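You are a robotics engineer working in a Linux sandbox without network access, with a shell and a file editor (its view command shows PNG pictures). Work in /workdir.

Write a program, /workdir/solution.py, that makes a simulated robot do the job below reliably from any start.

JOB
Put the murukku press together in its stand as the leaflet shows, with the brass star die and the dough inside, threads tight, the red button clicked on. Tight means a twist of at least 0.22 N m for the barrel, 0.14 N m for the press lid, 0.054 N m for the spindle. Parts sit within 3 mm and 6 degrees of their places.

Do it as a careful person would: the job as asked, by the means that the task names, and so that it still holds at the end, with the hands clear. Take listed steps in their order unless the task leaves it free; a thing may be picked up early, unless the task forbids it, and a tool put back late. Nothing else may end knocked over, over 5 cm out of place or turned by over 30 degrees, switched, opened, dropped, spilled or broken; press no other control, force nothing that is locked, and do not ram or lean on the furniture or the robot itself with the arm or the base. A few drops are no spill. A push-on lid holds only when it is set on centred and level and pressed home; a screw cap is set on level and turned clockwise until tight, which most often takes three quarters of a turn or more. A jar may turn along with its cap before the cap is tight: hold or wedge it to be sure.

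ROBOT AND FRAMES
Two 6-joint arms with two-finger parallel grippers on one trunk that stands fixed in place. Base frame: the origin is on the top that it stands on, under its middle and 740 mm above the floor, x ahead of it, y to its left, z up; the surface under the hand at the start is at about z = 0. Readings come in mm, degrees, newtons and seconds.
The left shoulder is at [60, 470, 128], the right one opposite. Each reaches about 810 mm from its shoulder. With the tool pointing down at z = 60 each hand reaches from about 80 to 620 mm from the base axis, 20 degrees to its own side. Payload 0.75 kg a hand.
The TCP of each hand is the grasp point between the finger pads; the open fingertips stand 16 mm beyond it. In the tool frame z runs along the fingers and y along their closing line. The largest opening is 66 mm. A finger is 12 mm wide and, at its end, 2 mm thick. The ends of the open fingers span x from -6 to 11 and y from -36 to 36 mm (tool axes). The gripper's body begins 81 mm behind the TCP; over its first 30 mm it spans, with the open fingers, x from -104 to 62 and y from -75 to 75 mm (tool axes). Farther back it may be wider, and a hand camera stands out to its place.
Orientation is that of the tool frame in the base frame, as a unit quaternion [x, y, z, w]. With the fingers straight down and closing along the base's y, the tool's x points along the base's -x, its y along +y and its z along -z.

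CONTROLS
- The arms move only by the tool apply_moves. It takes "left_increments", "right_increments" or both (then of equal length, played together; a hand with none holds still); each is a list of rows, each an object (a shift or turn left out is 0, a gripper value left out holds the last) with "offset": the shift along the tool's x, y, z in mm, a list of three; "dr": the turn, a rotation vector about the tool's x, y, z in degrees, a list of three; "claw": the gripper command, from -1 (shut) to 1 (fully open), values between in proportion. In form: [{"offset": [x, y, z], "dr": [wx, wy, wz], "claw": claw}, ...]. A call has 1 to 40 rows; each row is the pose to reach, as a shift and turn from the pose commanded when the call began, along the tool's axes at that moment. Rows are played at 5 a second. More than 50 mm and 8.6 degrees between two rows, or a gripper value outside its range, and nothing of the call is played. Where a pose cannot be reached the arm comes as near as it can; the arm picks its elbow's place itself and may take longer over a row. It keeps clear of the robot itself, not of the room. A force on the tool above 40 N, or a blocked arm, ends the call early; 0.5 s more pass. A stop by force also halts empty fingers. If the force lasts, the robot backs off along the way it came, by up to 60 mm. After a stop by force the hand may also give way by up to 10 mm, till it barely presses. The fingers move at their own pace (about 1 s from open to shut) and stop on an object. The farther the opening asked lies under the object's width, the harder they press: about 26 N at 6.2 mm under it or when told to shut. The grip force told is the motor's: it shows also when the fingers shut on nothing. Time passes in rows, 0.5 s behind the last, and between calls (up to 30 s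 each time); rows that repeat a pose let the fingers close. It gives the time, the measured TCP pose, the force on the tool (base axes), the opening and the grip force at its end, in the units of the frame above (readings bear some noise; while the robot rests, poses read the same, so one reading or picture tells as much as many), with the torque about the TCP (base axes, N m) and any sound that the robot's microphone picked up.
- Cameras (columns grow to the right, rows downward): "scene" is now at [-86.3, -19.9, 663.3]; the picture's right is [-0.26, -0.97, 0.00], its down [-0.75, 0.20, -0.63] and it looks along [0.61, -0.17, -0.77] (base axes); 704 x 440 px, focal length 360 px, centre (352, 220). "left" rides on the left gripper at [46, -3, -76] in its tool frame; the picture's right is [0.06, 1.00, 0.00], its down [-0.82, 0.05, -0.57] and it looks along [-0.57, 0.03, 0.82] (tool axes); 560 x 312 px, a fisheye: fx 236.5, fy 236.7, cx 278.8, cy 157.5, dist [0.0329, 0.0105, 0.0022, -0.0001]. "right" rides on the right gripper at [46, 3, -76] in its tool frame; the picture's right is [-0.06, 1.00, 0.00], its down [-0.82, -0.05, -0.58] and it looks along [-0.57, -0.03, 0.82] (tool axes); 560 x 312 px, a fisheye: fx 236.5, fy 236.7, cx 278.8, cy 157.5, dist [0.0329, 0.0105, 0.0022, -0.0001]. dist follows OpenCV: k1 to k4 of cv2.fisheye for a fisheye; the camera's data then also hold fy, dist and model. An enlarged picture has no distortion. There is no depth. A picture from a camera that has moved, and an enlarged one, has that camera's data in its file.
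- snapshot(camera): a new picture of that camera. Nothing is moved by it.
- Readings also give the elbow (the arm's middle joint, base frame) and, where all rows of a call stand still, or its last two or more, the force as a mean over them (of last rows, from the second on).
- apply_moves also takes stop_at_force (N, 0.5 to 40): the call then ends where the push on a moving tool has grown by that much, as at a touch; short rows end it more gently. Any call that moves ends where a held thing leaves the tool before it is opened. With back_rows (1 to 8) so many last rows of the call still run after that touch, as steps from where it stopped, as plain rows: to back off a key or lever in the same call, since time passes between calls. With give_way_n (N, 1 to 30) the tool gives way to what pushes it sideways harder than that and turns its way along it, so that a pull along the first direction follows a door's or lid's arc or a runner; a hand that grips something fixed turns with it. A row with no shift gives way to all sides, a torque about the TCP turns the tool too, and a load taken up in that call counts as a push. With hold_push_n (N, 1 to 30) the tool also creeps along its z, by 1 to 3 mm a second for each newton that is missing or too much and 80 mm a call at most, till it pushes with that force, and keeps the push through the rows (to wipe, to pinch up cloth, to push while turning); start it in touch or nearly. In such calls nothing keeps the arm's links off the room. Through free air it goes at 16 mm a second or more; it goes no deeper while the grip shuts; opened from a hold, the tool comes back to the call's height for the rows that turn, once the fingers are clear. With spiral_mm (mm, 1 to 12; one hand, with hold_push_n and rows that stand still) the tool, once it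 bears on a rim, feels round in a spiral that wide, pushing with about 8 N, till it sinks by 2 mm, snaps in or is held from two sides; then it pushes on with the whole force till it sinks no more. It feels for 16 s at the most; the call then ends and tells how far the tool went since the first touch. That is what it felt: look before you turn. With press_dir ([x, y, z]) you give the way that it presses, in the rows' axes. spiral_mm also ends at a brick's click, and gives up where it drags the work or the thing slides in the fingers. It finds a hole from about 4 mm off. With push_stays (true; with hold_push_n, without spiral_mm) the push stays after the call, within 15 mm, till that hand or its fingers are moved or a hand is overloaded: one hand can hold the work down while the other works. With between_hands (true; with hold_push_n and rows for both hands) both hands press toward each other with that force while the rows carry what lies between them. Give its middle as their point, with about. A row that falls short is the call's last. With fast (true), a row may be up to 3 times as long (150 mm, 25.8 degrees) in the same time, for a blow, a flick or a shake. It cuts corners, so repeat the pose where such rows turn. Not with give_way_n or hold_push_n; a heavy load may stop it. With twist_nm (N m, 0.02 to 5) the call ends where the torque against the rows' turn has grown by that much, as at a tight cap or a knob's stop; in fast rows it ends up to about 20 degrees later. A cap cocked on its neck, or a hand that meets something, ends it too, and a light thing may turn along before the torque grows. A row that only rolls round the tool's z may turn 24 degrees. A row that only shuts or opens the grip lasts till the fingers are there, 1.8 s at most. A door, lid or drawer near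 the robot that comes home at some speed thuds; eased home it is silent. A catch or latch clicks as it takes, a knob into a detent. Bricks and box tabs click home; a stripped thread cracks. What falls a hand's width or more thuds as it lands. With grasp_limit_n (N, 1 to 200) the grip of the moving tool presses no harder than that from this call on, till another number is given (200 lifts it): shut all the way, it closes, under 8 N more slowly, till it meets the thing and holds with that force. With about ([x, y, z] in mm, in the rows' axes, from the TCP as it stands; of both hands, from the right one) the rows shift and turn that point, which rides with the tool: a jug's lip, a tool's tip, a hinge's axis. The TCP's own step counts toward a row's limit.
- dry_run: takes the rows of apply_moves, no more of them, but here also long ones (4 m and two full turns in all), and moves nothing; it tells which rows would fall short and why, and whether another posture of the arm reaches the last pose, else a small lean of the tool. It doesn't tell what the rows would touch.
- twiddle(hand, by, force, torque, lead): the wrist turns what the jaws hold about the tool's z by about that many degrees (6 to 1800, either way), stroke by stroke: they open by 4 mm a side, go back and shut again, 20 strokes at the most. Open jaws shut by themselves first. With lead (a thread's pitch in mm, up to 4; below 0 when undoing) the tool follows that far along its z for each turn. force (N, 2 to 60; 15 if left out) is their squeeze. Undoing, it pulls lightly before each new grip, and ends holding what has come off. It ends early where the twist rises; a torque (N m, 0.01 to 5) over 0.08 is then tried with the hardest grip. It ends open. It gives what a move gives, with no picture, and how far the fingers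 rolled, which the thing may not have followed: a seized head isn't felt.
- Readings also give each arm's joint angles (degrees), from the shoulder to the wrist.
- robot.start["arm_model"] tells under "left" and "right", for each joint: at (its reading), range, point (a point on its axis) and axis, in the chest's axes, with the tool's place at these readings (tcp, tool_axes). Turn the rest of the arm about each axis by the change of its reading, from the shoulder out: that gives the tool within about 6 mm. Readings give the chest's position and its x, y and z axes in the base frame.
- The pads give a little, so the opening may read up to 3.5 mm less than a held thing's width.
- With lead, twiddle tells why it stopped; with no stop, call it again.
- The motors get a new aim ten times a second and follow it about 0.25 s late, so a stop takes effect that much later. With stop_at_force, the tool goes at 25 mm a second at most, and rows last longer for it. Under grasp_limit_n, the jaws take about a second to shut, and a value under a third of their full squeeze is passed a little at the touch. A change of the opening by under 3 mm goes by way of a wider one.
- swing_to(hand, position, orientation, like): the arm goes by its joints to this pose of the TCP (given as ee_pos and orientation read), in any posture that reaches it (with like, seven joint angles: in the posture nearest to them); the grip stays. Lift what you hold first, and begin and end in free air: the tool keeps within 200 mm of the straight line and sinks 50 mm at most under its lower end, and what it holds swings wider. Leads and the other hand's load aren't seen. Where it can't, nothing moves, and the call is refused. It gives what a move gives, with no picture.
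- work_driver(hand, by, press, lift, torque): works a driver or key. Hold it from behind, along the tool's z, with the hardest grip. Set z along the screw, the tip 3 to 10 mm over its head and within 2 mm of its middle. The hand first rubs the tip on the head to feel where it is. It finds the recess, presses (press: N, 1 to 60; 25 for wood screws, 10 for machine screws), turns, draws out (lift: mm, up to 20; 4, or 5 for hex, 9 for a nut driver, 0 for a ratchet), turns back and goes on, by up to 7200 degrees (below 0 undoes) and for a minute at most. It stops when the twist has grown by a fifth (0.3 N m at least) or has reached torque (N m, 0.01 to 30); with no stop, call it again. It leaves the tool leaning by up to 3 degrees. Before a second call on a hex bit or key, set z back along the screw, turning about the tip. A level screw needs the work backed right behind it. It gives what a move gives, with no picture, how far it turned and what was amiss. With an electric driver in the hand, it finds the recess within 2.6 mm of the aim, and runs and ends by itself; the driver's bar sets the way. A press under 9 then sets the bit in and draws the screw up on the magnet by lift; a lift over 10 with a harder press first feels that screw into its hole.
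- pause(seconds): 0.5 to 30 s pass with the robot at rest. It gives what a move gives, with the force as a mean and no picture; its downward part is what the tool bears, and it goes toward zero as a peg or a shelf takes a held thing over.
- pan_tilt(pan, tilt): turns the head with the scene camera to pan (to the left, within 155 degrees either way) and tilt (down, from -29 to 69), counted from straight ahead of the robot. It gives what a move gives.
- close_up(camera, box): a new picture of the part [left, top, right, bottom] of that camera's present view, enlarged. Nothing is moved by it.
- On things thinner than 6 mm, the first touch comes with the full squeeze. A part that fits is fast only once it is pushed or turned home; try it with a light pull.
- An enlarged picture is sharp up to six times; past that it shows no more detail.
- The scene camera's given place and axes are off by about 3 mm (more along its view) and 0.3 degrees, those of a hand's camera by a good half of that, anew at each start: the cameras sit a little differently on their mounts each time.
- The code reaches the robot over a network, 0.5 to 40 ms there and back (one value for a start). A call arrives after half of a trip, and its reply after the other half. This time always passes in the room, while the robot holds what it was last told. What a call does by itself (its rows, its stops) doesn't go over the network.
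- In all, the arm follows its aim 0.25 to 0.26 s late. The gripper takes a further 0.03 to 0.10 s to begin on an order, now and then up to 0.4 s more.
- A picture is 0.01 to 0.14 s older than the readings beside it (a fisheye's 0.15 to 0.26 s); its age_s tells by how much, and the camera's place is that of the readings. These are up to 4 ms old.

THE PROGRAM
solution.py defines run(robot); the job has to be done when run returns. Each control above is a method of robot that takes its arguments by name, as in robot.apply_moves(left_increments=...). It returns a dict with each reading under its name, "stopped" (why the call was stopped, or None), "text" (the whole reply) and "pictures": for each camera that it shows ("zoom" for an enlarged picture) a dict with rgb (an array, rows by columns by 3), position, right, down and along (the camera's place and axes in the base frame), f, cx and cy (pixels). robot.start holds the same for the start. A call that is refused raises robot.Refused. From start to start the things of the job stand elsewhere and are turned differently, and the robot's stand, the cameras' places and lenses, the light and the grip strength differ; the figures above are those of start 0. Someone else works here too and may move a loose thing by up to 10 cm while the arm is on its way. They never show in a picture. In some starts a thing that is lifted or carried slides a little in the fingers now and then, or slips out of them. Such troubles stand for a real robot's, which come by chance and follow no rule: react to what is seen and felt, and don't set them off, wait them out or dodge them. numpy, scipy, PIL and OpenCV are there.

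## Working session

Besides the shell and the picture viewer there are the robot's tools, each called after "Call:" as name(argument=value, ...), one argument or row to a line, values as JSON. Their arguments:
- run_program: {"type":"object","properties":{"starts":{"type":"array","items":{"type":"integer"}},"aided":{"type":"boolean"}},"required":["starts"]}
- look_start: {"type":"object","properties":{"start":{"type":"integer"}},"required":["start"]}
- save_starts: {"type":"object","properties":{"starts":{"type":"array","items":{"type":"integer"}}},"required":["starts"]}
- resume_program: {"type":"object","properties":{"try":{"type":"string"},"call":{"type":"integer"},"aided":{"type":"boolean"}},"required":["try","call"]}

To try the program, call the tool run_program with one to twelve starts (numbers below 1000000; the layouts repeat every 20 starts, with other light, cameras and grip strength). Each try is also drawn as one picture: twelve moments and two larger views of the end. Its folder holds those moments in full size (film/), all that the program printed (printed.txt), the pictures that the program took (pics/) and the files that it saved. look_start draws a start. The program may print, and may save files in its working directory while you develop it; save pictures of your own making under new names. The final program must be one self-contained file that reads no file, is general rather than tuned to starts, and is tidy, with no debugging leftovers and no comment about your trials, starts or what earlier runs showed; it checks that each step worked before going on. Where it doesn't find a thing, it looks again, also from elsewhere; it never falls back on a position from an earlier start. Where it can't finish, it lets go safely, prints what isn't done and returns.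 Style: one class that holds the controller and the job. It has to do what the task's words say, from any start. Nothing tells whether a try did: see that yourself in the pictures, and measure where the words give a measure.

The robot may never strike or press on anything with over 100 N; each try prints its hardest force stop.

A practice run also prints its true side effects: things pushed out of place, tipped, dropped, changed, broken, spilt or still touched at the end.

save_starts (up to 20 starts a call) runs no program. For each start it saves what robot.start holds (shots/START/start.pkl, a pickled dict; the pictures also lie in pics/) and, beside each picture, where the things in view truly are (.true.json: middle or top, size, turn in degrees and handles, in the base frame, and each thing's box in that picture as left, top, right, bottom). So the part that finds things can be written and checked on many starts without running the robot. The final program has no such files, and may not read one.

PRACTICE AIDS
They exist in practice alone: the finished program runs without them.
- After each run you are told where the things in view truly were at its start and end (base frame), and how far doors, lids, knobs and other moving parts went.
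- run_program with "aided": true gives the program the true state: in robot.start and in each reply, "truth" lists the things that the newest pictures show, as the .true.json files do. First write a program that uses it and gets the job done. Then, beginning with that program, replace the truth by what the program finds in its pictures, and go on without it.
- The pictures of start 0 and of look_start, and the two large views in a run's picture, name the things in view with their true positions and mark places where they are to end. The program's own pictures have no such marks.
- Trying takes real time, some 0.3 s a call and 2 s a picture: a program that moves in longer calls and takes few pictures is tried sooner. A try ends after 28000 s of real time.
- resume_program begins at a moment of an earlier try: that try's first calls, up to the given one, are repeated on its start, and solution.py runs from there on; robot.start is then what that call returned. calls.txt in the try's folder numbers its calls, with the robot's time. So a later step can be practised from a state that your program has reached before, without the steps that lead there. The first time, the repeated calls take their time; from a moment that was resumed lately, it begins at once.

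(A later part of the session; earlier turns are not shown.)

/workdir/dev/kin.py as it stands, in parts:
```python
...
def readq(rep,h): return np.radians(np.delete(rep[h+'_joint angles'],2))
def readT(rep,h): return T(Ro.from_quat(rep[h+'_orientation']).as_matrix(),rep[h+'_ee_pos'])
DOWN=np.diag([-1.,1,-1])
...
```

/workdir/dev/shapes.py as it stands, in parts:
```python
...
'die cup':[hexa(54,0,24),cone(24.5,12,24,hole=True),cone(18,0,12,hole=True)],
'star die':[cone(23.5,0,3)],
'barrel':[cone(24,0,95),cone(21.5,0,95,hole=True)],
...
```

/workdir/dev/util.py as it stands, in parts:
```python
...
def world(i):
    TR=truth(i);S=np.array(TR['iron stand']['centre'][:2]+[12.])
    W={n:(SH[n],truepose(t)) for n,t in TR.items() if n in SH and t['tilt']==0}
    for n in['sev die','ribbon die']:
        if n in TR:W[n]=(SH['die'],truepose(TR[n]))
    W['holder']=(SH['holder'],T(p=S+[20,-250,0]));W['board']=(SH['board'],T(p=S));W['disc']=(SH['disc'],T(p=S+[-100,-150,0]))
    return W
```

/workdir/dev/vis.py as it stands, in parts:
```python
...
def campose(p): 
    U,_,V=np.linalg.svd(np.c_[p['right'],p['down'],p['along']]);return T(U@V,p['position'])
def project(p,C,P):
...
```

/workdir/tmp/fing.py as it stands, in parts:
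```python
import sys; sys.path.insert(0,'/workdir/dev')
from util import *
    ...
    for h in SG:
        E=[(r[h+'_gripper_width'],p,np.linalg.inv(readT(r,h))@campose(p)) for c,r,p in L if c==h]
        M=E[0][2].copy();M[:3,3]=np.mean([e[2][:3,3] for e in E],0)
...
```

View /workdir/tmp/a.png

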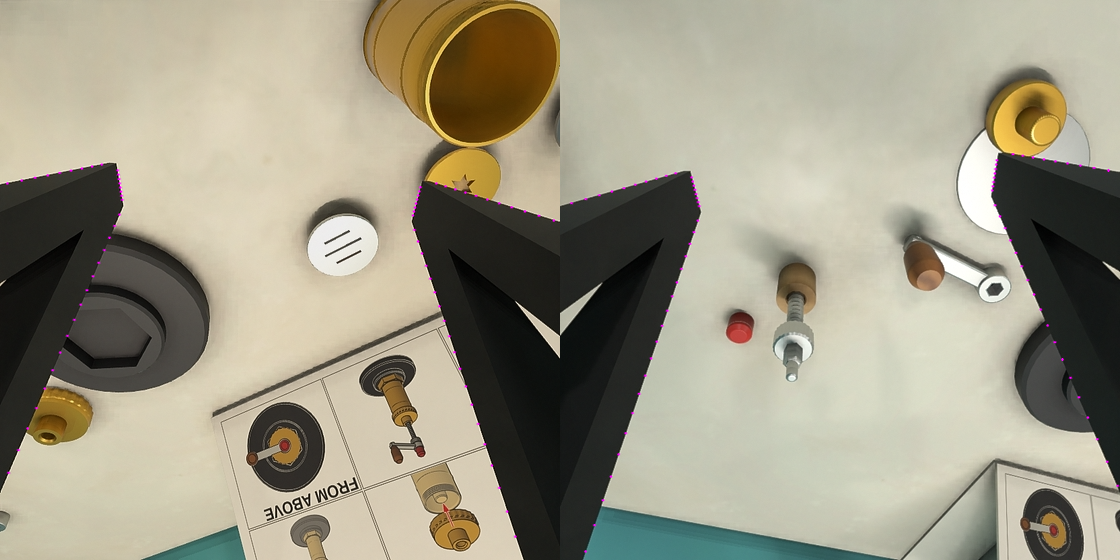

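```bash
cd /workdir
cat > press.py <<'EOF'
"""Assemble the murukku press: model-based vision, closed-loop placing, checked steps.

Lengths are in mm, poses are 4 x 4 matrices in the base frame. A part's own frame has its
origin in the middle of its foot and z along its axis.
"""
from types import SimpleNamespace

import cv2
import numpy as np
from scipy.spatial import ConvexHull
from scipy.spatial.transform import Rotation

# ---------------------------------------------------------------- poses

UP = np.array([0.0, 0.0, 1.0])


def shift(x=0.0, y=0.0, z=0.0):
    pose = np.eye(4)
    pose[:3, 3] = x, y, z
    return pose


def turn(axis, degrees):
    c, s = np.cos(np.radians(degrees)), np.sin(np.radians(degrees))
    i, j = (axis + 1) % 3, (axis + 2) % 3
    pose = np.eye(4)
    pose[i, i], pose[i, j], pose[j, i], pose[j, j] = c, -s, s, c
    return pose


def inv(pose):
    out = np.eye(4)
    out[:3, :3] = pose[:3, :3].T
    out[:3, 3] = -pose[:3, :3].T @ pose[:3, 3]
    return out


def carry(pose, points):
    return points @ pose[:3, :3].T + pose[:3, 3]


def to_vector(pose):
    return np.r_[pose[:3, 3], cv2.Rodrigues(np.ascontiguousarray(pose[:3, :3]))[0].ravel()]


def from_vector(vector):
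    pose = shift(*vector[:3])
    pose[:3, :3] = cv2.Rodrigues(np.array(vector[3:], float))[0]
    return pose


def between(a, b, share):
    return a @ from_vector(to_vector(inv(a) @ b) * share)


def apart(a, b):
    """Distance (mm) and angle (degrees) between two poses."""
    step = to_vector(inv(a) @ b)
    return np.linalg.norm(step[:3]), np.degrees(np.linalg.norm(step[3:]))


def yaw_of(pose):
    return np.degrees(np.arctan2(pose[1, 0] - pose[0, 1], pose[0, 0] + pose[1, 1]))


def tilt_of(pose):
    return np.degrees(np.arccos(np.clip(pose[2, 2], -1, 1)))


def wrap(degrees, period=360.0):
    return (degrees + period / 2) % period - period / 2


def pointing(heading, pitch):
    """Fingers down, leaning forward by pitch along heading, with the camera trailing."""
    return turn(2, heading) @ turn(1, 180 - pitch)


# ---------------------------------------------------------------- the arms

SIDE = {"left": -1, "right": 1}
JOINT_LOW = np.array([-170, -100, 24, -150, 14, -168.0])
JOINT_HIGH = np.array([170, 66, 172, 150, 122, 168.0])
STICTION = np.array([0.2, 0.45, 0.55, 0.22, 0.28, 0.42])   # degrees of aim that friction swallows
LEVER = np.array([9.0, 9.0, 7.0, 3.0, 3.5, 0.6])           # mm at the fingers for a degree


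def shoulder(hand):
    return np.array([60.0, -470.0 * SIDE[hand], 128.0])


def link_frames(hand, joints):
    """The frames of the six joints and, last, of the tool."""
    side, frames = SIDE[hand], [shift(*shoulder(hand))]
    links = (((0, 0, 0), 2, side), ((0, 0, 0), 1, 1), ((59.55, 0, 300), 1, 1),
             ((0, 0, 200), 2, side), ((0, 0, 100), 1, 1), ((0, 0, 199.75), 2, side))
    for (offset, axis, sense), angle in zip(links, joints):
        frames.append(frames[-1] @ shift(*offset) @ turn(axis, sense * angle))
    return frames[1:]


def tool_pose(hand, joints):
    return link_frames(hand, joints)[-1]


def joints_for(hand, pose):
    """Elbow-up joint angles for a tool pose; beyond reach the elbow comes out straight."""
    side, upper, fore = SIDE[hand], np.hypot(59.55, 300), 300.0
    crook = np.arctan2(59.55, 300)
    x, y, z = pose[:3, 3] - 199.75 * pose[:3, 2] - shoulder(hand)
    bend = np.arccos(np.clip((x * x + y * y + z * z - upper ** 2 - fore ** 2) / (2 * upper * fore), -1, 1))
    lift = np.arctan2(np.hypot(x, y), z) - np.arctan2(fore * np.sin(bend), upper + fore * np.cos(bend)) - crook
    waist = np.arctan2(y, x)
    wrist = (turn(2, np.degrees(waist)) @ turn(1, np.degrees(lift + bend + crook)))[:3, :3].T @ pose[:3, :3]
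    return np.degrees([side * waist, lift, bend + crook, side * np.arctan2(wrist[1, 2], wrist[0, 2]),
                       np.arccos(np.clip(wrist[2, 2], -1, 1)), side * np.arctan2(wrist[2, 1], -wrist[2, 0])])


# ---------------------------------------------------------------- shapes

def cone(radius, z0, z1, top=None, x=0.0, hole=False):
    top = radius if top is None else top
    rim = np.exp(2j * np.pi * np.arange(20) / 20)
    corners = [(x + r * c.real, r * c.imag, z) for r, z in ((radius, z0), (top, z1)) for c in rim]
    return SimpleNamespace(planes=None, rims=((radius, z0), (top, z1)), x=x, hole=hole, corners=np.array(corners))


def hull(corners, hole=False):
    corners = np.array(corners, float)
    solid = ConvexHull(corners)
    creases = [corners[np.delete(face, k)] for i, face in enumerate(solid.simplices)
               for k, j in enumerate(solid.neighbors[i])
               if j > i and solid.equations[i, :3] @ solid.equations[j, :3] < 0.97]
    return SimpleNamespace(planes=np.unique(solid.equations.round(4), axis=0), creases=creases,
                           hole=hole, corners=corners)


def hexagon(flats, z0, z1, hole=False):
    rim = flats / np.sqrt(3) * np.exp(1j * np.radians(30 + 60 * np.arange(6)))
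    return hull([(c.real, c.imag, z) for z in (z0, z1) for c in rim], hole)


def box(xs, ys, zs):
    return hull([(x, y, z) for x in xs for y in ys for z in zs])


def fingers(opening):
    corners = ((-1.5, 0, 16.7), (8.4, 0, 16.7), (-1.5, 1.7, 16.7), (8.4, 1.7, 16.7), (-24, 6.3, -45), (21, 6.3, -45),
               (-18, 30, -45), (22, 32, -42), (26, 6, -62), (26, 34, -62), (-24, 6, -81), (-24, 34, -81),
               (20, 6, -81), (20, 34, -81))
    return [hull([(x, side * (y + opening / 2), z) for x, y, z in corners]) for side in (1, -1)]


def finger_outline(opening):
    """The straight edges of the fingers that their own camera sees against the background."""
    lines = (((8.0, 0, 16.85), (-1.0, 0, 16.85)), ((-2.5, 0.24, 14.4), (-24.04, 6.28, -45)),
             ((8.8, 2.45, 15.0), (14.9, 16.8, -16.3)))
    creases = [(np.array(line) + [0, opening / 2, 0]) * [1, side, 1] for line in lines for side in (1, -1)]
    return [SimpleNamespace(planes=np.array([[0, 0, 0, 1e3]]), creases=creases, hole=False,
                            corners=np.vstack(creases))]


PALM = [box((-22, 20), (-75, 75), (-115, -81)), box((36, 62), (-12, 12), (-96, -72)),
        box((-106, -20), (-25, 25), (-145, -83)), box((-28, 28), (-30, 30), (-225, -111))]
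DIE = [cone(23.5, 0, 3)]
SHAPES = {
    "board": [box((-200, 330), (-440, 440), (-12, 0))],
    "leaflet": [hull([(x, y, z) for y in (-210, 210) for x, z in ((-96, 0), (96, 0), (96, 265), (85, 265))])],
    "mat": [cone(40, 0, 2)],
    "holder": [cone(12.5, 0, 25), cone(6, 0, 25, hole=True)],
    "stand": [cone(70, 0, 15), cone(70, 15, 18, 67), cone(39, 18, 26), cone(39, 26, 28, 37),
              hexagon(55.5, 18, 28, hole=True)],
    "sev die": DIE,
    "ribbon die": DIE,
    "cup": [hexagon(54, 0, 23.5), cone(24.7, 9, 23.5, hole=True), cone(18, 0, 9, hole=True)],
    "star die": DIE,
    "barrel": [cone(23.8, 0, 95), cone(21.5, 0, 95, hole=True)],
    "dough": [cone(16.5, 0, 3, 19), cone(19, 3, 57), cone(19, 57, 60, 16.5)],
    "piston": [cone(20.5, 0, 10), cone(8, 10, 31.5)],
    "lid": [cone(28.2, 0, 16), cone(11, 16, 28), cone(6.5, 26, 28, hole=True), cone(5, 0, 26, hole=True)],
    "spindle": [cone(5, 0, 58), cone(11, 58, 70), hexagon(9, 70, 82), cone(3, 82, 93)],
    "crank": [cone(10, 0, 10), box((9, 66), (-5, 5), (2, 8)), cone(9, 18, 45, x=65), hexagon(9.8, 0, 10, hole=True)],
    "button": [cone(9, 0, 12), cone(9, 12, 16, 6)],
}


def inside(shape, points, grow=0.0):
    filled = np.zeros(points.shape[:-1], bool)
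    for solid in shape:
        margin = -grow if solid.hole else grow
        if solid.planes is not None:
            hit = (points @ solid.planes[:, :3].T + solid.planes[:, 3]).max(-1) < margin
        else:
            (r0, z0), (r1, z1) = solid.rims
            z = points[..., 2]
            radius = r0 + (r1 - r0) * np.clip((z - z0) / (z1 - z0), 0, 1)
            ends = abs(margin) if solid.hole else max(margin, 0.0)
            hit = (z > z0 - ends) & (z < z1 + ends) & (np.hypot(points[..., 0] - solid.x, points[..., 1]) < radius + margin)
        filled = filled & ~hit if solid.hole else filled | hit
    return filled


def corners_of(shape):
    return np.vstack([solid.corners for solid in shape if not solid.hole])


def edge_points(shape, eye, step):
    """Points, with their directions, on the creases of a shape and on its limbs as seen from eye."""
    points, directions, done = [np.zeros((0, 3))], [np.zeros((0, 3))], set()

    def add_line(a, b):
        length = np.linalg.norm(b - a)
        count = int(length / step)
        points.append(a + np.outer((np.arange(count) + 0.5) / max(count, 1), b - a))
        directions.append(np.tile((b - a) / length, (count, 1)))

    for solid in shape:
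        if solid.planes is not None:
            for a, b in solid.creases:
                add_line(a, b)
            continue
        for radius, z in solid.rims:
            if (radius, z, solid.x) not in done:
                done.add((radius, z, solid.x))
                count = max(12, int(2 * np.pi * radius / step))
                rim = np.exp(2j * np.pi * np.arange(count) / count)
                points.append(np.c_[solid.x + radius * rim.real, radius * rim.imag, np.full(count, z)])
                directions.append(np.c_[-rim.imag, rim.real, np.zeros(count)])
        (r0, z0), (r1, z1) = solid.rims
        toward = complex(eye[0] - solid.x, eye[1])
        cosine = (r0 + (r1 - r0) * (eye[2] - z0) / (z1 - z0)) / (abs(toward) + 1e-9)
        if not solid.hole and abs(cosine) < 1:
            for c in np.exp(1j * (np.angle(toward) + np.array([1, -1]) * np.arccos(cosine))):
                add_line(*[np.array([solid.x + r * c.real, r * c.imag, z]) for r, z in solid.rims])
    return np.vstack(points), np.vstack(directions)


def hidden(points, eye, shape, pose, grow):
    """Which points a shape hides from the eye."""
    local = carry(inv(pose), points)
    sight = carry(inv(pose), eye) - local
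    length = np.linalg.norm(sight, axis=1)
    sight = sight / length[:, None] + 1e-12
    corners, pad = corners_of(shape), max(grow, 0.0)
    a, b = (corners.min(0) - pad - local) / sight, (corners.max(0) + pad - local) / sight
    enter, leave = np.maximum(np.minimum(a, b).max(1), 0.5), np.minimum(np.maximum(a, b).min(1), length)
    crossing = np.flatnonzero(leave > enter)
    out = np.zeros(len(points), bool)
    if len(crossing):
        along = enter[crossing, None] + np.outer((leave - enter)[crossing], np.linspace(0, 1, 32) ** 1.4)
        out[crossing] = inside(shape, local[crossing, None] + along[..., None] * sight[crossing, None], grow).any(1)
    return out


def skin(shape, step):
    """Points all over the outside of a shape, for clearance checks."""
    solids = [solid for solid in shape if not solid.hole]
    return np.vstack([edge_points(solids, np.array(eye), step)[0] for eye in ((1e4, 0, 0), (0, 1e4, 0))])


SKINS = {name: skin(shape, 30.0 if name in ("board", "leaflet") else 7.0) for name, shape in SHAPES.items()}


# ---------------------------------------------------------------- pictures

def camera_pose(picture):
    u, _, v = np.linalg.svd(np.c_[picture["right"], picture["down"], picture["along"]])
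    pose = shift(*picture["position"])
    pose[:3, :3] = u @ v
    return pose


def project(picture, camera, points):
    local = (points - camera[:3, 3]) @ camera[:3, :3]
    if picture.get("dist") is None:
        plane = local[..., :2] / np.maximum(local[..., 2:], 1e-3)
    else:
        off_axis = np.maximum(np.hypot(local[..., 0], local[..., 1]), 1e-9)
        angle = np.arctan2(off_axis, local[..., 2])
        bent = angle * np.polyval([*picture["dist"][::-1], 1.0], angle ** 2)
        plane = local[..., :2] * (bent / off_axis)[..., None]
    return plane * [picture["f"], picture.get("fy") or picture["f"]] + [picture["cx"] - 0.5, picture["cy"] - 0.5]


def sight_lines(picture, camera, pixels):
    plane = (np.asarray(pixels, float) - [picture["cx"] - 0.5, picture["cy"] - 0.5]) / picture["f"]
    bent = np.maximum(np.linalg.norm(plane, axis=-1, keepdims=True), 1e-9)
    if picture.get("dist") is None:
        angle = np.arctan(bent)
    else:
        angle = bent
        for _ in range(8):
            angle = bent / np.polyval([*picture["dist"][::-1], 1.0], angle ** 2)
    return np.concatenate([plane * np.sin(angle) / bent, np.cos(angle)], -1) @ camera[:3, :3].T


def at_height(picture, camera, pixels, z):
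    lines = sight_lines(picture, camera, pixels)
    return camera[:3, 3] + lines * (z - camera[2, 3]) / np.minimum(lines[..., 2:], -1e-3)


def in_view(picture, pixels):
    height, width = picture["rgb"].shape[:2]
    seen = (pixels > 3).all(-1) & (pixels[..., 0] < width - 4) & (pixels[..., 1] < height - 4)
    if picture.get("dist") is not None:
        seen &= np.linalg.norm(pixels - [picture["cx"], picture["cy"]], axis=-1) < 1.12 * picture["f"]
    return seen


def visible_edges(picture, camera, shape, pose, screens=(), spacing=4.0):
    """The edge points of a shape that a picture should show; screens are (shape, pose, margin)."""
    eye = camera[:3, 3]
    step = np.clip(spacing * np.linalg.norm(eye - pose[:3, 3]) / picture["f"], 0.6, 10.0)
    points, directions = edge_points(shape, carry(inv(pose), eye), step)
    points, directions = carry(pose, points), directions @ pose[:3, :3].T
    keep = in_view(picture, project(picture, camera, points))
    for screen in [(shape, pose, -0.15), *screens]:
        points, directions = points[keep], directions[keep]
        keep = ~hidden(points, eye, *screen) if len(points) else np.zeros(0, bool)
    return points[keep], directions[keep]


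def smooth(picture):
    if "smooth" not in picture:
        picture["smooth"] = cv2.GaussianBlur(16 * np.sqrt(picture["rgb"].astype(np.float32) + 8), (0, 0), 0.7)
    return picture["smooth"]


def edge_normals(picture, camera, points, directions):
    pixels = project(picture, camera, points)
    along = project(picture, camera, points + 0.1 * directions) - pixels
    along /= np.linalg.norm(along, axis=1, keepdims=True) + 1e-12
    return pixels, np.c_[-along[:, 1], along[:, 0]]


def nearest_edges(picture, pixels, normals, reach):
    """Offset along each normal to the likeliest edge within reach pixels, and that edge's strength."""
    steps = np.arange(-np.ceil(reach) - 2, np.ceil(reach) + 3)
    profile = 0
    for side in (-1.5, 0.0, 1.5):
        grid = ((pixels + side * normals[:, ::-1] * [1, -1])[:, None] + steps[:, None] * normals[:, None]).astype(np.float32)
        profile = profile + cv2.remap(smooth(picture), grid, None, cv2.INTER_LINEAR, borderMode=cv2.BORDER_REPLICATE) / 3
    slope = np.linalg.norm(profile[:, 2:] - profile[:, :-2], axis=2) / 2
    before, here, after, steps = slope[:, :-2], slope[:, 1:-1], slope[:, 2:], steps[2:-2]
    merit = np.sqrt(np.minimum(here, 40)) * np.exp(-0.5 * (steps / (0.7 * reach)) ** 2)
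    merit *= (here > before) & (here >= after) & (here > 2.0)
    best = np.arange(len(pixels)), merit.argmax(1)
    offset = steps[best[1]] + 0.5 * (before - after)[best] / np.minimum((before - 2 * here + after)[best], -1e-6)
    found = merit[best] > 0
    return offset * found, here[best] * found


def edge_support(picture, pixels, normals, spread):
    """How well the picture bears out edges of these normals, give or take spread pixels (0 to 1 each)."""
    shrink = max(1.0, spread / 3)
    key = "support", round(spread)
    if key not in picture:
        small = cv2.resize(smooth(picture), None, fx=1 / shrink, fy=1 / shrink, interpolation=cv2.INTER_AREA)
        dx, dy = cv2.Sobel(small, -1, 1, 0, scale=1 / 8), cv2.Sobel(small, -1, 0, 1, scale=1 / 8)
        xx, xy, yy = (dx * dx).sum(2), (dx * dy).sum(2), (dy * dy).sum(2)
        power = [np.sqrt(np.abs(xx * c.real ** 2 + 2 * xy * c.real * c.imag + yy * c.imag ** 2))
                 for c in np.exp(1j * np.pi * np.arange(8) / 8).tolist()]
        maps = []
        for k in range(8):
            clear = np.maximum(power[k] - 1.2 * power[k - 4], 0)
            clear = clear / (clear + 5)
            maps.append(cv2.GaussianBlur(cv2.dilate(clear, np.ones((3, 3), np.uint8)) if spread > 2 else clear, (0, 0), 0.8))
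        picture[key] = np.array(maps), shrink
    maps, shrink = picture[key]
    sector = np.round(np.arctan2(normals[..., 1], normals[..., 0]) * 8 / np.pi).astype(int) % 8
    at = ((pixels + 0.5) / shrink).astype(int)
    return maps[sector, np.clip(at[..., 1], 0, maps.shape[1] - 1), np.clip(at[..., 0], 0, maps.shape[2] - 1)]


def unknown(pose, mm=0.0, degrees=0.0):
    """A pose to be fitted, with how far it may be off along and about its own axes."""
    spread = np.r_[np.broadcast_to(mm, 3), np.radians(np.broadcast_to(degrees, 3))] + 1e-6
    return SimpleNamespace(pose=pose.copy(), prior=pose.copy(), spread=spread)


def product(chain):
    pose = np.eye(4)
    for link in chain:
        pose = pose @ getattr(link, "pose", link)
    return pose


def fit_edges(pictures, eye, bodies, screens, reaches):
    """Fit the unknown links in the chains of the eye and the bodies to the edges in the pictures.

    bodies maps names to (shape, chain), screens lists (shape, chain, margin) that only hide things,
    reaches gives the search width in mm for each round. Returns for each body the share of its
    edge points that were met and their number.
    """
    chains = [eye] + [chain for _, chain in bodies.values()]
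    links = list({id(link): link for chain in chains for link in chain if hasattr(link, "pose")}.values())
    column = {id(link): 6 * k for k, link in enumerate(links)}
    spread = np.concatenate([link.spread for link in links])
    samples, tally = {}, {}
    for round_, reach in enumerate(reaches):
        normal_matrix = np.eye(len(spread))
        pull = -np.concatenate([to_vector(inv(link.prior) @ link.pose) for link in links]) / spread
        camera = product(eye)
        poses = {name: product(chain) for name, (_, chain) in bodies.items()}
        tally = {name: np.zeros(2) for name in bodies}
        for k, picture in enumerate(pictures):
            for name, (shape, chain) in bodies.items():
                pose = poses[name]
                if round_ % 4 == 0:
                    others = [(bodies[other][0], poses[other], -0.15) for other in bodies if other != name]
                    others += [(solid, product(place), margin) for solid, place, margin in screens]
                    points, directions = visible_edges(picture, camera, shape, pose, others)
                    samples[k, name] = carry(inv(pose), points), directions @ pose[:3, :3]
                if len(samples[k, name][0]) < 5:
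                    continue
                points, directions = carry(pose, samples[k, name][0]), samples[k, name][1] @ pose[:3, :3].T
                scale = picture["f"] / np.linalg.norm(points - camera[:3, 3], axis=1).mean()
                width = np.clip(reach * scale, 2.0, 30.0)
                pixels, normals = edge_normals(picture, camera, points, directions)
                offset, strength = nearest_edges(picture, pixels, normals, width)
                moved = project(picture, camera, points[:, None] + 0.01 * np.eye(3)) - pixels[:, None]
                gain = (moved * normals[:, None]).sum(2) / 0.01
                jacobian = np.zeros((len(points), len(spread)))
                for links_here, sense in ((chain, 1), (eye, -1)):
                    for depth, link in enumerate(links_here):
                        if id(link) in column:
                            frame = product(links_here[:depth + 1])
                            twist = np.c_[gain @ frame[:3, :3], np.cross(points - frame[:3, 3], gain) @ frame[:3, :3]]
                            jacobian[:, column[id(link)]:column[id(link)] + 6] += sense * twist
                jacobian *= spread
                weight = strength / (strength + 6) / (1 + (offset / (0.4 * width)) ** 2)
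                weight /= (0.3 ** 2 + (0.1 * scale) ** 2) * (1 + len(points) / 40)
                normal_matrix += (jacobian.T * weight) @ jacobian
                pull += (jacobian.T * weight) @ offset
                tally[name] += ((strength > 0) & (np.abs(offset) < max(1.2, 0.6 * scale))).sum(), len(points)
        step = np.linalg.solve(normal_matrix, pull) * spread
        for k, link in enumerate(links):
            link.pose = link.pose @ from_vector(step[6 * k:6 * k + 6])
    return {name: (met / max(count, 1), int(count)) for name, (met, count) in tally.items()}


def best_placing(picture, camera, shape, poses, screens, moves):
    """Of the poses, each moved by each of the moves (base frame), the one whose edges fit best."""
    best = 0.0, poses[0]
    pitch = np.sort(np.linalg.norm(moves, axis=1))[min(1, len(moves) - 1)]
    for pose in poses:
        points, directions = visible_edges(picture, camera, shape, pose, screens, spacing=7.0)
        if len(points) < 8:
            continue
        pixels, normals = edge_normals(picture, camera, points, directions)
        slope = project(picture, camera, points + np.eye(3)[:, None]) - pixels
        spread = max(2.0, pitch * picture["f"] / np.linalg.norm(poses[0][:3, 3] - camera[:3, 3]))
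        merit = edge_support(picture, pixels + np.tensordot(moves, slope, 1), normals, spread).mean(1)
        if merit.max() > best[0]:
            best = merit.max(), shift(*moves[merit.argmax()]) @ pose
    return best


def grid(reach, step, axes=np.eye(3)[:2]):
    """Offsets on a grid within a ball, along the given axes."""
    line = np.arange(-round(reach / step), round(reach / step) + 1) * step
    cells = np.stack(np.meshgrid(*[line] * len(axes)), -1).reshape(-1, len(axes))
    return cells[np.linalg.norm(cells, axis=1) <= reach + 1e-6] @ axes


# ---------------------------------------------------------------- the job

BOARD_TOP = 12.0
PINCH = np.array([3.5, 0.0, 12.0])      # where the finger ends hold a thing, in the tool frame


class Trouble(Exception):
    """A step did not go as planned."""


class PressAssembler:
    """Drives the robot and does the job."""

    def __init__(self, robot):
        self.robot = robot
        self.things = {}
        self.built = ["stand"]
        self.arms = {hand: SimpleNamespace(error=np.zeros(6), slack=np.zeros(6), mount=None, held=None, grip=None,
                                           seen_at=None) for hand in SIDE}
        self.sounds = ""
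        self.note(robot.start)
        for hand, arm in self.arms.items():
            arm.mount = inv(self.pose(hand)) @ camera_pose(robot.start["pictures"][hand])

    # ------------------------------------------------------------ moving

    def note(self, reply):
        """Take in the readings of a reply."""
        self.reply = reply
        for hand, arm in self.arms.items():
            read = shift(*reply[hand + "_ee_pos"])
            read[:3, :3] = Rotation.from_quat(reply[hand + "_orientation"]).as_matrix()
            arm.joints = joints_for(hand, read)
            arm.opening = reply[hand + "_gripper_width"]
        return reply

    def pose(self, hand):
        """Where the tool truly is, as well as that is known."""
        return tool_pose(hand, self.arms[hand].joints + self.arms[hand].error)

    def move(self, hand, *goals, speed=40.0, opening=None, **options):
        """Go through the goals on straight lines, at speed mm a row, aiming past the joints' friction."""
        arm, path = self.arms[hand], [self.pose(hand)]
        for goal in goals:
            mm, degrees = apart(path[-1], goal)
            count = int(np.ceil(max(mm / speed, degrees / min(7.0, max(2.0, speed / 4)), 1)))
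            path += [between(path[-1], goal, k / count) for k in range(1, count + 1)]
        if apart(path[-2], path[-1])[0] > 12:
            path.insert(-1, between(path[-2], path[-1], 0.75))
        for first in range(1, len(path), 36):
            self.play(hand, [joints_for(hand, pose) - arm.error for pose in path[first:first + 36]], opening, options)

    def play(self, hand, steps, opening, options):
        """Play one call's worth of joint readings to reach."""
        arm = self.arms[hand]
        before, slack, last = arm.joints, arm.slack, arm.joints
        aim = last_aim = tool_pose(hand, before + slack)
        rows = []
        for joints in steps:
            moving = np.abs(joints - last) * LEVER > 0.2
            slack = np.where(moving, np.sign(joints - last) * STICTION, slack)
            last = np.where(moving, joints, last)
            goal = tool_pose(hand, joints + slack)
            mm, degrees = apart(last_aim, goal)
            count = int(np.ceil(max(mm / 49, degrees / 8.4, 1)))
            for k in range(1, count + 1):
                step = to_vector(inv(aim) @ between(last_aim, goal, k / count))
                rows.append({"offset": step[:3].tolist(), "dr": np.degrees(step[3:]).tolist()})
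            last_aim = goal
        if len(rows) > 40:
            self.play(hand, steps[:len(steps) // 2], opening, options)
            return self.play(hand, steps[len(steps) // 2:], opening, options)
        if opening is not None:
            rows[0]["claw"] = float(np.clip(opening / 33 - 1, -1, 1))
        reply = self.note(self.robot.apply_moves(**{hand + "_increments": rows}, **options))
        arm.slack = np.clip(steps[-1] + slack - arm.joints, -STICTION, STICTION)
        if reply["stopped"]:
            arm.slack = np.zeros(6)
            raise Trouble(f"the {hand} arm was stopped: {reply['stopped']}")

    def settle(self, hand, goal, within=0.5, tries=3):
        """Correct what a move has left over, going by the readings."""
        for _ in range(tries):
            mm, degrees = apart(self.pose(hand) @ shift(*PINCH), goal @ shift(*PINCH))
            if mm < within and degrees < 2 * within:
                return
            self.move(hand, goal)

    def jaws(self, hand, opening, **options):
        row = {"claw": float(np.clip(opening / 33 - 1, -1, 1))}
        self.note(self.robot.apply_moves(**{hand + "_increments": [row]}, **options))

    # ------------------------------------------------------------ looking with a hand

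    def wide_picture(self, camera):
        return dict(self.robot.snapshot(camera=camera)["pictures"][camera])

    def close_picture(self, camera, pose, points):
        """An enlarged picture round the points from a camera that stands at pose."""
        lens = self.robot.start["pictures"][camera]
        height, width = lens["rgb"].shape[:2]
        pixels = np.clip(project(lens, pose, points), 0, [width, height])
        middle = (pixels.min(0) + pixels.max(0)) / 2
        half = np.maximum((pixels.max(0) - pixels.min(0)) / 2 + 0.03 * lens["f"], 0.1 * lens["f"])
        frame = np.r_[np.maximum(middle - half, 0), np.minimum(middle + half, [width, height])]
        return dict(self.robot.close_up(camera=camera, box=[int(v) for v in frame])["pictures"]["zoom"])

    def calibrate_mount(self, hand):
        """Find how the camera sits on the hand from the outline of its own fingers."""
        arm = self.arms[hand]
        outline = finger_outline(arm.opening)
        picture = self.close_picture(hand, arm.mount, np.array([[3, -45, 10], [3, 45, 10], [-20, 0, -20.0]]))
        _, found = best_placing(picture, arm.mount, outline, [np.eye(4)], [], grid(6, 1.0, np.eye(3)))
        mount = unknown(arm.mount, 2.0, 0.2)
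        mount.pose = inv(found) @ arm.mount
        met, _ = fit_edges([picture], [mount], {"fingers": (outline, [])}, [], (2, 1.5, 1, 1, 0.6, 0.6))["fingers"]
        if met > 0.6:
            arm.mount = mount.pose
        return met > 0.6

    def finger_screen(self, hand, chain):
        return fingers(self.arms[hand].opening), chain, 1.2

    def swivel(self, hand, picture, reach):
        """The tool's pose after a search for the camera's turn that best fits the known things."""
        mount, tool = self.arms[hand].mount, self.pose(hand)
        camera, screens = tool @ mount, [self.finger_screen(hand, tool)]
        edges = [visible_edges(picture, camera, SHAPES[name], pose, screens, spacing=6.0)
                 for name, pose in self.things.items() if name != "leaflet"]
        weight = np.concatenate([np.full(len(points), 1 / (len(points) + 40)) for points, _ in edges])
        points, directions = (np.vstack(column) for column in zip(*edges))
        pixels, normals = edge_normals(picture, camera, points, directions)
        slope = np.array([project(picture, camera @ turn(axis, 1), points) - pixels for axis in range(3)])
        turns = grid(reach, 1.0, np.eye(3))
        merit = [edge_support(picture, pixels + np.tensordot(some, slope, 1), normals, 5) @ weight
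                 for some in np.array_split(turns, 1 + len(turns) // 300)]
        return camera @ from_vector(np.r_[0, 0, 0, np.radians(turns[np.concatenate(merit).argmax()])]) @ inv(mount)

    def look(self, hand, focus=None, loose=0.0, wide=True, slid=0.0):
        """Find the hand's true pose, that of the focus and that of the held part from the hand's camera.

        The focus may be loose mm off its known place, the held part slid mm off its known grip.
        Returns how well each thing in view was met.
        """
        arm, tool = self.arms[hand], self.pose(hand)
        travel = 400.0 if arm.seen_at is None else np.abs(arm.joints - arm.seen_at) @ LEVER
        hand_pose = unknown(tool, min(1.0 + travel / 60, 5.0), min(0.3 + travel / 200, 1.5))
        pictures = []
        if wide:
            pictures.append(self.wide_picture(hand))
            if travel > 60:
                hand_pose.pose = self.swivel(hand, pictures[0], 10 if arm.seen_at is None else 3)
                hand_pose.prior = hand_pose.pose.copy() if arm.seen_at is None else tool
        bodies = {name: (SHAPES[name], [unknown(pose, (0.3, 0.3, 0.15))])
                  for name, pose in self.things.items() if name not in ("leaflet", focus)}
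        screens = [(SHAPES["leaflet"], [self.things["leaflet"]], 8.0), self.finger_screen(hand, [hand_pose])]
        if arm.held:
            screens.append((SHAPES[arm.held], [hand_pose, arm.grip], 2.0))
        if wide and travel > 60:
            everything = dict(bodies)
            if focus:
                everything[focus] = SHAPES[focus], [unknown(self.things[focus], (0.3 + loose, 0.3 + loose, 0.2))]
            fit_edges(pictures, [hand_pose, arm.mount], everything, screens, (10, 7, 5, 4, 3, 2))
        if arm.held:
            screens.pop()
        camera = hand_pose.pose @ arm.mount
        if focus:
            subject = carry(self.things[focus], self.telling_points(focus))
            if arm.held:
                subject = np.vstack([subject, carry(hand_pose.pose @ arm.grip, self.telling_points(arm.held, True))])
            pictures.append(self.close_picture(hand, camera, subject))
            target = self.loose_pose(focus, loose)
            bodies[focus] = SHAPES[focus], [target]
        blinds = [(shape, product(chain), margin) for shape, chain, margin in screens]
        if arm.held:
            grip = unknown(arm.grip, 0.3 + slid, 0.5 + 2 * slid)
            if slid:
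                held = hand_pose.pose @ arm.grip
                leans = [held @ inv(arm.grip) @ shift(*PINCH) @ turn(1, lean) @ shift(*-PINCH) @ arm.grip
                         for lean in np.arange(-2, 3) * 2 * slid]
                _, held = best_placing(pictures[-1], camera, SHAPES[arm.held], leans, blinds,
                                       grid(2.5 * slid, slid / 2, hand_pose.pose[:3, [0, 2]].T))
                grip.pose = inv(hand_pose.pose) @ held
            bodies[arm.held] = SHAPES[arm.held], [hand_pose, grip]
            blinds.append((SHAPES[arm.held], hand_pose.pose @ grip.pose, 1.0))
        if focus and loose:
            _, target.pose = best_placing(pictures[-1], camera, SHAPES[focus], [target.pose], blinds, grid(3 * loose, loose / 4))
        elif not wide:
            _, found = best_placing(pictures[-1], camera, SHAPES[focus], [target.pose], blinds, grid(3, 0.75, np.eye(3)))
            hand_pose.pose = target.pose @ inv(found) @ hand_pose.pose
        met = fit_edges(pictures, [hand_pose, arm.mount], bodies, screens, (2, 1.5, 1.2, 1, 0.8, 0.6, 0.6))
        arm.error = joints_for(hand, hand_pose.pose) - arm.joints
        arm.seen_at = arm.joints
        if focus:
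            self.things[focus] = target.pose
        if arm.held:
            arm.grip = grip.pose
        return met

    def loose_pose(self, name, loose):
        pose = self.things[name]
        if loose and tilt_of(pose) > 2:
            return unknown(pose, 0.3 + loose, 3.0)
        return unknown(pose, (0.3 + loose, 0.3 + loose, 0.15), (0.05, 0.05, 1 + loose if name != "stand" else 0.1))

    @staticmethod
    def telling_points(name, held=False):
        """The part of a thing that a close look should take in."""
        points = SKINS[name]
        if name == "stand":
            return points[points[:, 2] > 20]
        if name == "crank":
            return points[points[:, 0] < 30]
        return points if held else points[points[:, 2] > points[:, 2].max() - 40]
EOF
cat > dev/hooks.py <<'EOF'
"""development helpers: overlays, logging, truth"""
import sys,time,pickle,json; sys.path.insert(0,'/workdir')
import numpy as np, cv2, press
from press import *
from PIL import Image
np.set_printoptions(precision=2,suppress=True,linewidth=200)
NAME={'die cup':'cup','dough roll':'dough','press crank':'crank','press lid':'lid','end button':'button','iron stand':'stand','press board':'board'}
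def overlay(picture,eye,bodies,screens):
    cam=product(eye);img=picture['rgb'].copy();poses={n:product(c) for n,(s,c) in bodies.items()}
    for k,(n,(s,c)) in enumerate(bodies.items()):
        oth=[(bodies[o][0],poses[o],-.15) for o in bodies if o!=n]+[(a,product(b),m) for a,b,m in screens]
        P,D=visible_edges(picture,cam,s,poses[n],oth,spacing=6)
        for u in project(picture,cam,P):cv2.circle(img,(int(u[0]*16),int(u[1]*16)),12,(0,255,255) if len(c)>1 else (255,0,255),-1,cv2.LINE_AA,4)
    return img
STATE={'n':0,'save':True,'last':None}
_fit=press.fit_edges
def fit_logged(pictures,eye,bodies,screens,reaches):
    out=_fit(pictures,eye,bodies,screens,reaches);STATE['last']=(pictures,eye,bodies,screens);return out
press.fit_edges=fit_logged
def dump(tag=''):
    pictures,eye,bodies,screens=STATE['last'];STATE['n']+=1
    for k,p in enumerate(pictures):
        Image.fromarray(overlay(p,eye,bodies,screens)).save(f"v{STATE['n']:03d}{'abc'[k]}.jpg",quality=92)
    pickle.dump(([{a:b for a,b in p.items() if isinstance(a,str) and a not in('smooth','colours')} for p in pictures],product(eye),{n:product(c) for n,(s,c) in bodies.items()},[(s,product(c),m) for s,c,m in screens]),open(f"v{STATE['n']:03d}.pkl",'wb'))
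    return STATE['n']
def things_from_truth(tr):
    out={}
    for t in tr:
        n=NAME.get(t['name'],t['name']);P=shift(t['centre'][0],t['centre'][1],t['foot_top_z'][0])@turn(2,t['yaw'])
        if n=='crank':P=P@shift(-32.3)
        if n=='leaflet':P=shift(t['centre'][0],t['centre'][1],12)
        if n=='board':
            P=shift(t['centre'][0]-65,t['centre'][1],12);out['mat']=P@shift(-100,-150);out['holder']=P@shift(20,-250);out['leaflet']=P@shift(233,200)
        out[n]=P
    return out
def fmt(P): return f"{P[:3,3]} tilt {np.degrees(P[:2,2])} yaw {yaw_of(P):.1f}"
def sheet(ims,cols,name='tmp/a.png',scale=1):
    ims=[np.array(Image.open(i).convert('RGB')) if isinstance(i,str) else i for i in ims]
    h=max(i.shape[0] for i in ims);w=max(i.shape[1] for i in ims);W=np.zeros((h*-(-len(ims)//cols),w*cols,3),np.uint8)
    for k,i in enumerate(ims):W[k//cols*h:k//cols*h+i.shape[0],k%cols*w:k%cols*w+i.shape[1]]=i
    if scale!=1:W=cv2.resize(W,None,fx=scale,fy=scale,interpolation=cv2.INTER_AREA)
    Image.fromarray(W).save('/workdir/'+name)
class Dev(PressAssembler):
    def look(self,hand,focus=None,*a,**k):
        t0=time.process_time();H0=self.pose(hand);met=super().look(hand,focus,*a,**k);t1=time.process_time()-t0
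        arm=self.arms[hand];H=self.pose(hand)
        print(f"  look#{dump()} {hand[0]} {focus} t={self.reply['time']:.0f} cpu{t1:.1f} dH {H[:3,3]-H0[:3,3]} {apart(H,H0)[1]:.1f}deg",{n:(round(float(m),2),c) for n,(m,c) in met.items() if n in(focus,arm.held)},
              'rest %.2f'%(sum(m*c for n,(m,c) in met.items() if n not in(focus,arm.held))/(1+sum(c for n,(m,c) in met.items() if n not in(focus,arm.held)))),('held '+fmt(inv(shift(*self.things[focus][:3,3]))@H@arm.grip) if arm.held and focus else (fmt(self.things[focus]) if focus else '')),flush=True)
        return met
EOF
cat > dev/sh.py <<'EOF'
import sys,glob; sys.path.insert(0,'/workdir/dev')
from hooks import *
d=glob.glob(f'/workdir/runs/{sys.argv[1]}*')[0] if '_' not in sys.argv[1] else '/workdir/runs/'+sys.argv[1].replace('_','_start')
cols=int(sys.argv[2]);sc=float(sys.argv[3]);fs=[]
for a in sys.argv[4:]:
    fs+=sorted(glob.glob(f'{d}/v{int(a):03d}?.jpg'))[-1:] if a.isdigit() else sorted(glob.glob(f'{d}/{a}'))
sheet(fs,cols,scale=sc)
EOF
cat > solution.py <<'EOF'
import sys; sys.path.insert(0,'/workdir/dev')
from hooks import *
def run(robot):
    s=Dev(robot);s.things=things_from_truth(robot.start['truth'])
    h='left';arm=s.arms[h]
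    s.move('right',shift(300,-480,230)@pointing(0,10))
    s.move(h,shift(300,250,200)@pointing(-40,10))
    m=arm.mount.copy();print(s.calibrate_mount(h),m[:3,3],arm.mount[:3,3]);dump()
    s.look(h);s.look(h);print(arm.error)
    rng=np.random.default_rng(1)
    S=s.things['stand'][:3,3]
    for k,(pit,head) in enumerate([(0,-50),(25,-60),(25,-30),(10,-60)]):
        s.move(h,shift(*S+[-40,50,150])@pointing(head,pit))
        G=shift(*S+[0,0,75])@pointing(head,pit)
        s.move(h,shift(0,0,15)@G)
        s.look(h,'stand')
        for it in range(6):
            G2=shift(0,0,max(0,12-3*it))@G
            s.move(h,G2);e0=s.pose(h)[:3,3]-G2[:3,3]
            if k%2:s.settle(h,G2,0.4)
            e1=s.pose(h)[:3,3]-G2[:3,3]
            s.look(h,'stand',wide=False)
            print('read err',e0,e1,'true err',s.pose(h)[:3,3]-G2[:3,3]-(s.things['stand'][:3,3]-S),apart(s.pose(h),G2)[1].round(2),arm.error)
EOF
```

```text
(no output)
```

Call:
run_program(
  starts=[15],
  aided=true,
)

```text
start 15: the program ran to its end; ended at 73 s after 101 calls; force stops 0; side effects: none; picture: runs/007_start15/film.png
truly, at the start (base frame, mm): die cup middle [212.0, 224.0, 24.0], turned 82.0 degrees; star die middle [425.0, 330.0, 26.0], turned -90.0 degrees; dough roll middle [233.0, 23.0, 42.0], turned 81.0 degrees; piston middle [428.0, -327.0, 28.0], turned 1.0 degrees; press crank middle [286.0, -286.0, 36.0], turned -41.0 degrees; barrel middle [218.0, 373.0, 60.0], turned 37.0 degrees; press lid middle [517.0, -70.0, 26.0], turned 81.0 degrees; spindle middle [415.0, -170.0, 59.0], turned -90.0 degrees; end button middle [493.0, -180.0, 20.0], turned -130.0 degrees; iron stand middle [395.0, 80.0, 26.0], turned -90.0 degrees; ribbon die middle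 [425.0, 250.0, 26.0], turned -90.0 degrees; press board middle [460.0, 80.0, 19.0], turned -90.0 degrees; leaflet middle [628.0, 280.0, 145.0], turned -90.0 degrees; sev die middle [425.0, 410.0, 26.0], turned -90.0 degrees
truly, at the end (base frame, mm): die cup middle [212.0, 224.0, 24.0], turned 82.0 degrees; star die middle [425.0, 330.0, 26.0], turned -90.0 degrees; dough roll middle [233.0, 23.0, 42.0], turned 81.0 degrees; piston middle [428.0, -327.0, 28.0], turned 1.0 degrees; press crank middle [286.0, -286.0, 36.0], turned -41.0 degrees; barrel middle [218.0, 373.0, 60.0], turned 37.0 degrees; press lid middle [517.0, -70.0, 26.0], turned 81.0 degrees; spindle middle [415.0, -170.0, 59.0], turned -90.0 degrees; end button middle [493.0, -180.0, 20.0], turned -130.0 degrees; iron stand middle [395.0, 80.0, 26.0], turned -90.0 degrees; press board middle [460.0, 80.0, 19.0], turned -90.0 degrees; ribbon die middle [425.0, 250.0, 26.0], turned -90.0 degrees; leaflet middle [628.0, 280.0, 145.0], turned -90.0 degrees; sev die middle [425.0, 410.0, 26.0], turned -90.0 degrees
0.3 dH [0.36 0.6  1.  ] 0.2deg {'stand': (0.79, 1173)} rest 0.00 [394.03  80.62  12.78] tilt [0.   0.04] yaw -89.9
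read err [ 0.24 -1.29  0.33] [ 0.24 -1.29  0.33] true err [ 1.58 -1.31  0.55] 0.5 [ 0.87 -0.46  0.59 -1.74 -1.43  5.78]
  look#23 l stand t=50 cpu0.3 dH [ 0.1  -0.29 -0.11] 0.1deg {'stand': (0.76, 1153)} rest 0.00 [394.03  80.64  12.78] tilt [0.   0.04] yaw -89.9
read err [ 1.28 -1.25 -0.17] [ 1.28 -1.25 -0.17] true err [ 2.35 -2.18 -1.05] 0.34 [ 0.86 -0.44  0.61 -1.69 -1.56  5.74]
  look#24 l stand t=51 cpu0.4 dH [ 0.43 -0.71 -0.12] 0.1deg {'stand': (0.76, 1144)} rest 0.00 [393.99  80.69  12.78] tilt [0.   0.04] yaw -89.9
read err [ 1.52  1.61 -2.28] [ 1.52  1.61 -2.28] true err [ 2.95  0.21 -3.18] 0.39 [ 0.86 -0.32  0.46 -1.66 -1.6   5.73]
  look#25 l stand t=55 cpu1.1 dH [-2.59  0.94  1.88] 0.9deg {'stand': (0.64, 1634)} rest 0.86 [393.66  80.53  12.93] tilt [-0.02  0.05] yaw -89.9
  look#26 l stand t=59 cpu0.3 dH [ 0.18  0.47 -3.85] 0.2deg {'stand': (0.78, 1127)} rest 0.00 [393.65  80.5   12.97] tilt [-0.01  0.05] yaw -89.9
read err [ 4.6  -2.22  3.29] [-0.6  -2.06 -0.87] true err [ 0.93 -2.1  -5.69] 0.68 [ 0.68 -0.56  1.23 -0.88 -1.86  4.86]
  look#27 l stand t=60 cpu0.4 dH [-0.57 -1.6   1.07] 0.5deg {'stand': (0.8, 1146)} rest 0.00 [393.7   80.62  12.95] tilt [-0.01  0.05] yaw -89.9
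read err [0.03 0.29 0.15] [0.03 0.29 0.15] true err [ 0.76 -1.93  0.27] 0.7 [ 0.8  -0.76  1.4  -0.74 -2.31  4.83]
  look#28 l stand t=63 cpu0.3 dH [0.72 0.45 0.91] 0.3deg {'stand': (0.8, 1134)} rest 0.00 [393.65  80.59  12.94] tilt [-0.01  0.04] yaw -89.9
read err [ 0.07 -0.93  4.32] [ 1.57 -0.16 -1.27] true err [ 3.64 -0.3  -1.3 ] 0.49 [ 0.71 -0.96  1.58 -0.73 -2.57  4.82]
  look#29 l stand t=67 cpu0.4 dH [-0.32 -0.3  -0.73] 0.1deg {'stand': (0.77, 1129)} rest 0.00 [393.67  80.61  12.95] tilt [-0.    0.04] yaw -89.9
read err [-0.02  0.26 -0.9 ] [-1.04 -0.94 -0.58] true err [-0.03 -1.85 -2.26] 0.37 [ 0.76 -0.96  1.73 -0.73 -2.79  4.82]
  look#30 l stand t=70 cpu0.4 dH [ 0.43 -0.09  0.53] 0.2deg {'stand': (0.8, 1186)} rest 0.00 [393.64  80.62  12.94] tilt [-0.    0.04] yaw -89.9
read err [ 0.45 -0.18  2.4 ] [-0.62  1.04 -1.86] true err [ 1.16  0.33 -2.27] 0.31 [ 0.73 -1.03  1.77 -0.72 -2.92  4.79]
  look#31 l stand t=72 cpu0.3 dH [-0.19  0.64 -0.98] 0.1deg {'stand': (0.77, 1145)} rest 0.00 [393.66  80.56  12.96] tilt [-0.    0.04] yaw -89.9
read err [-0.01  1.55 -2.41] [-0.3  -0.16 -0.11] true err [ 0.85 -0.08 -2.05] 0.24 [ 0.71 -1.07  2.02 -0.76 -3.1   4.8 ]
```

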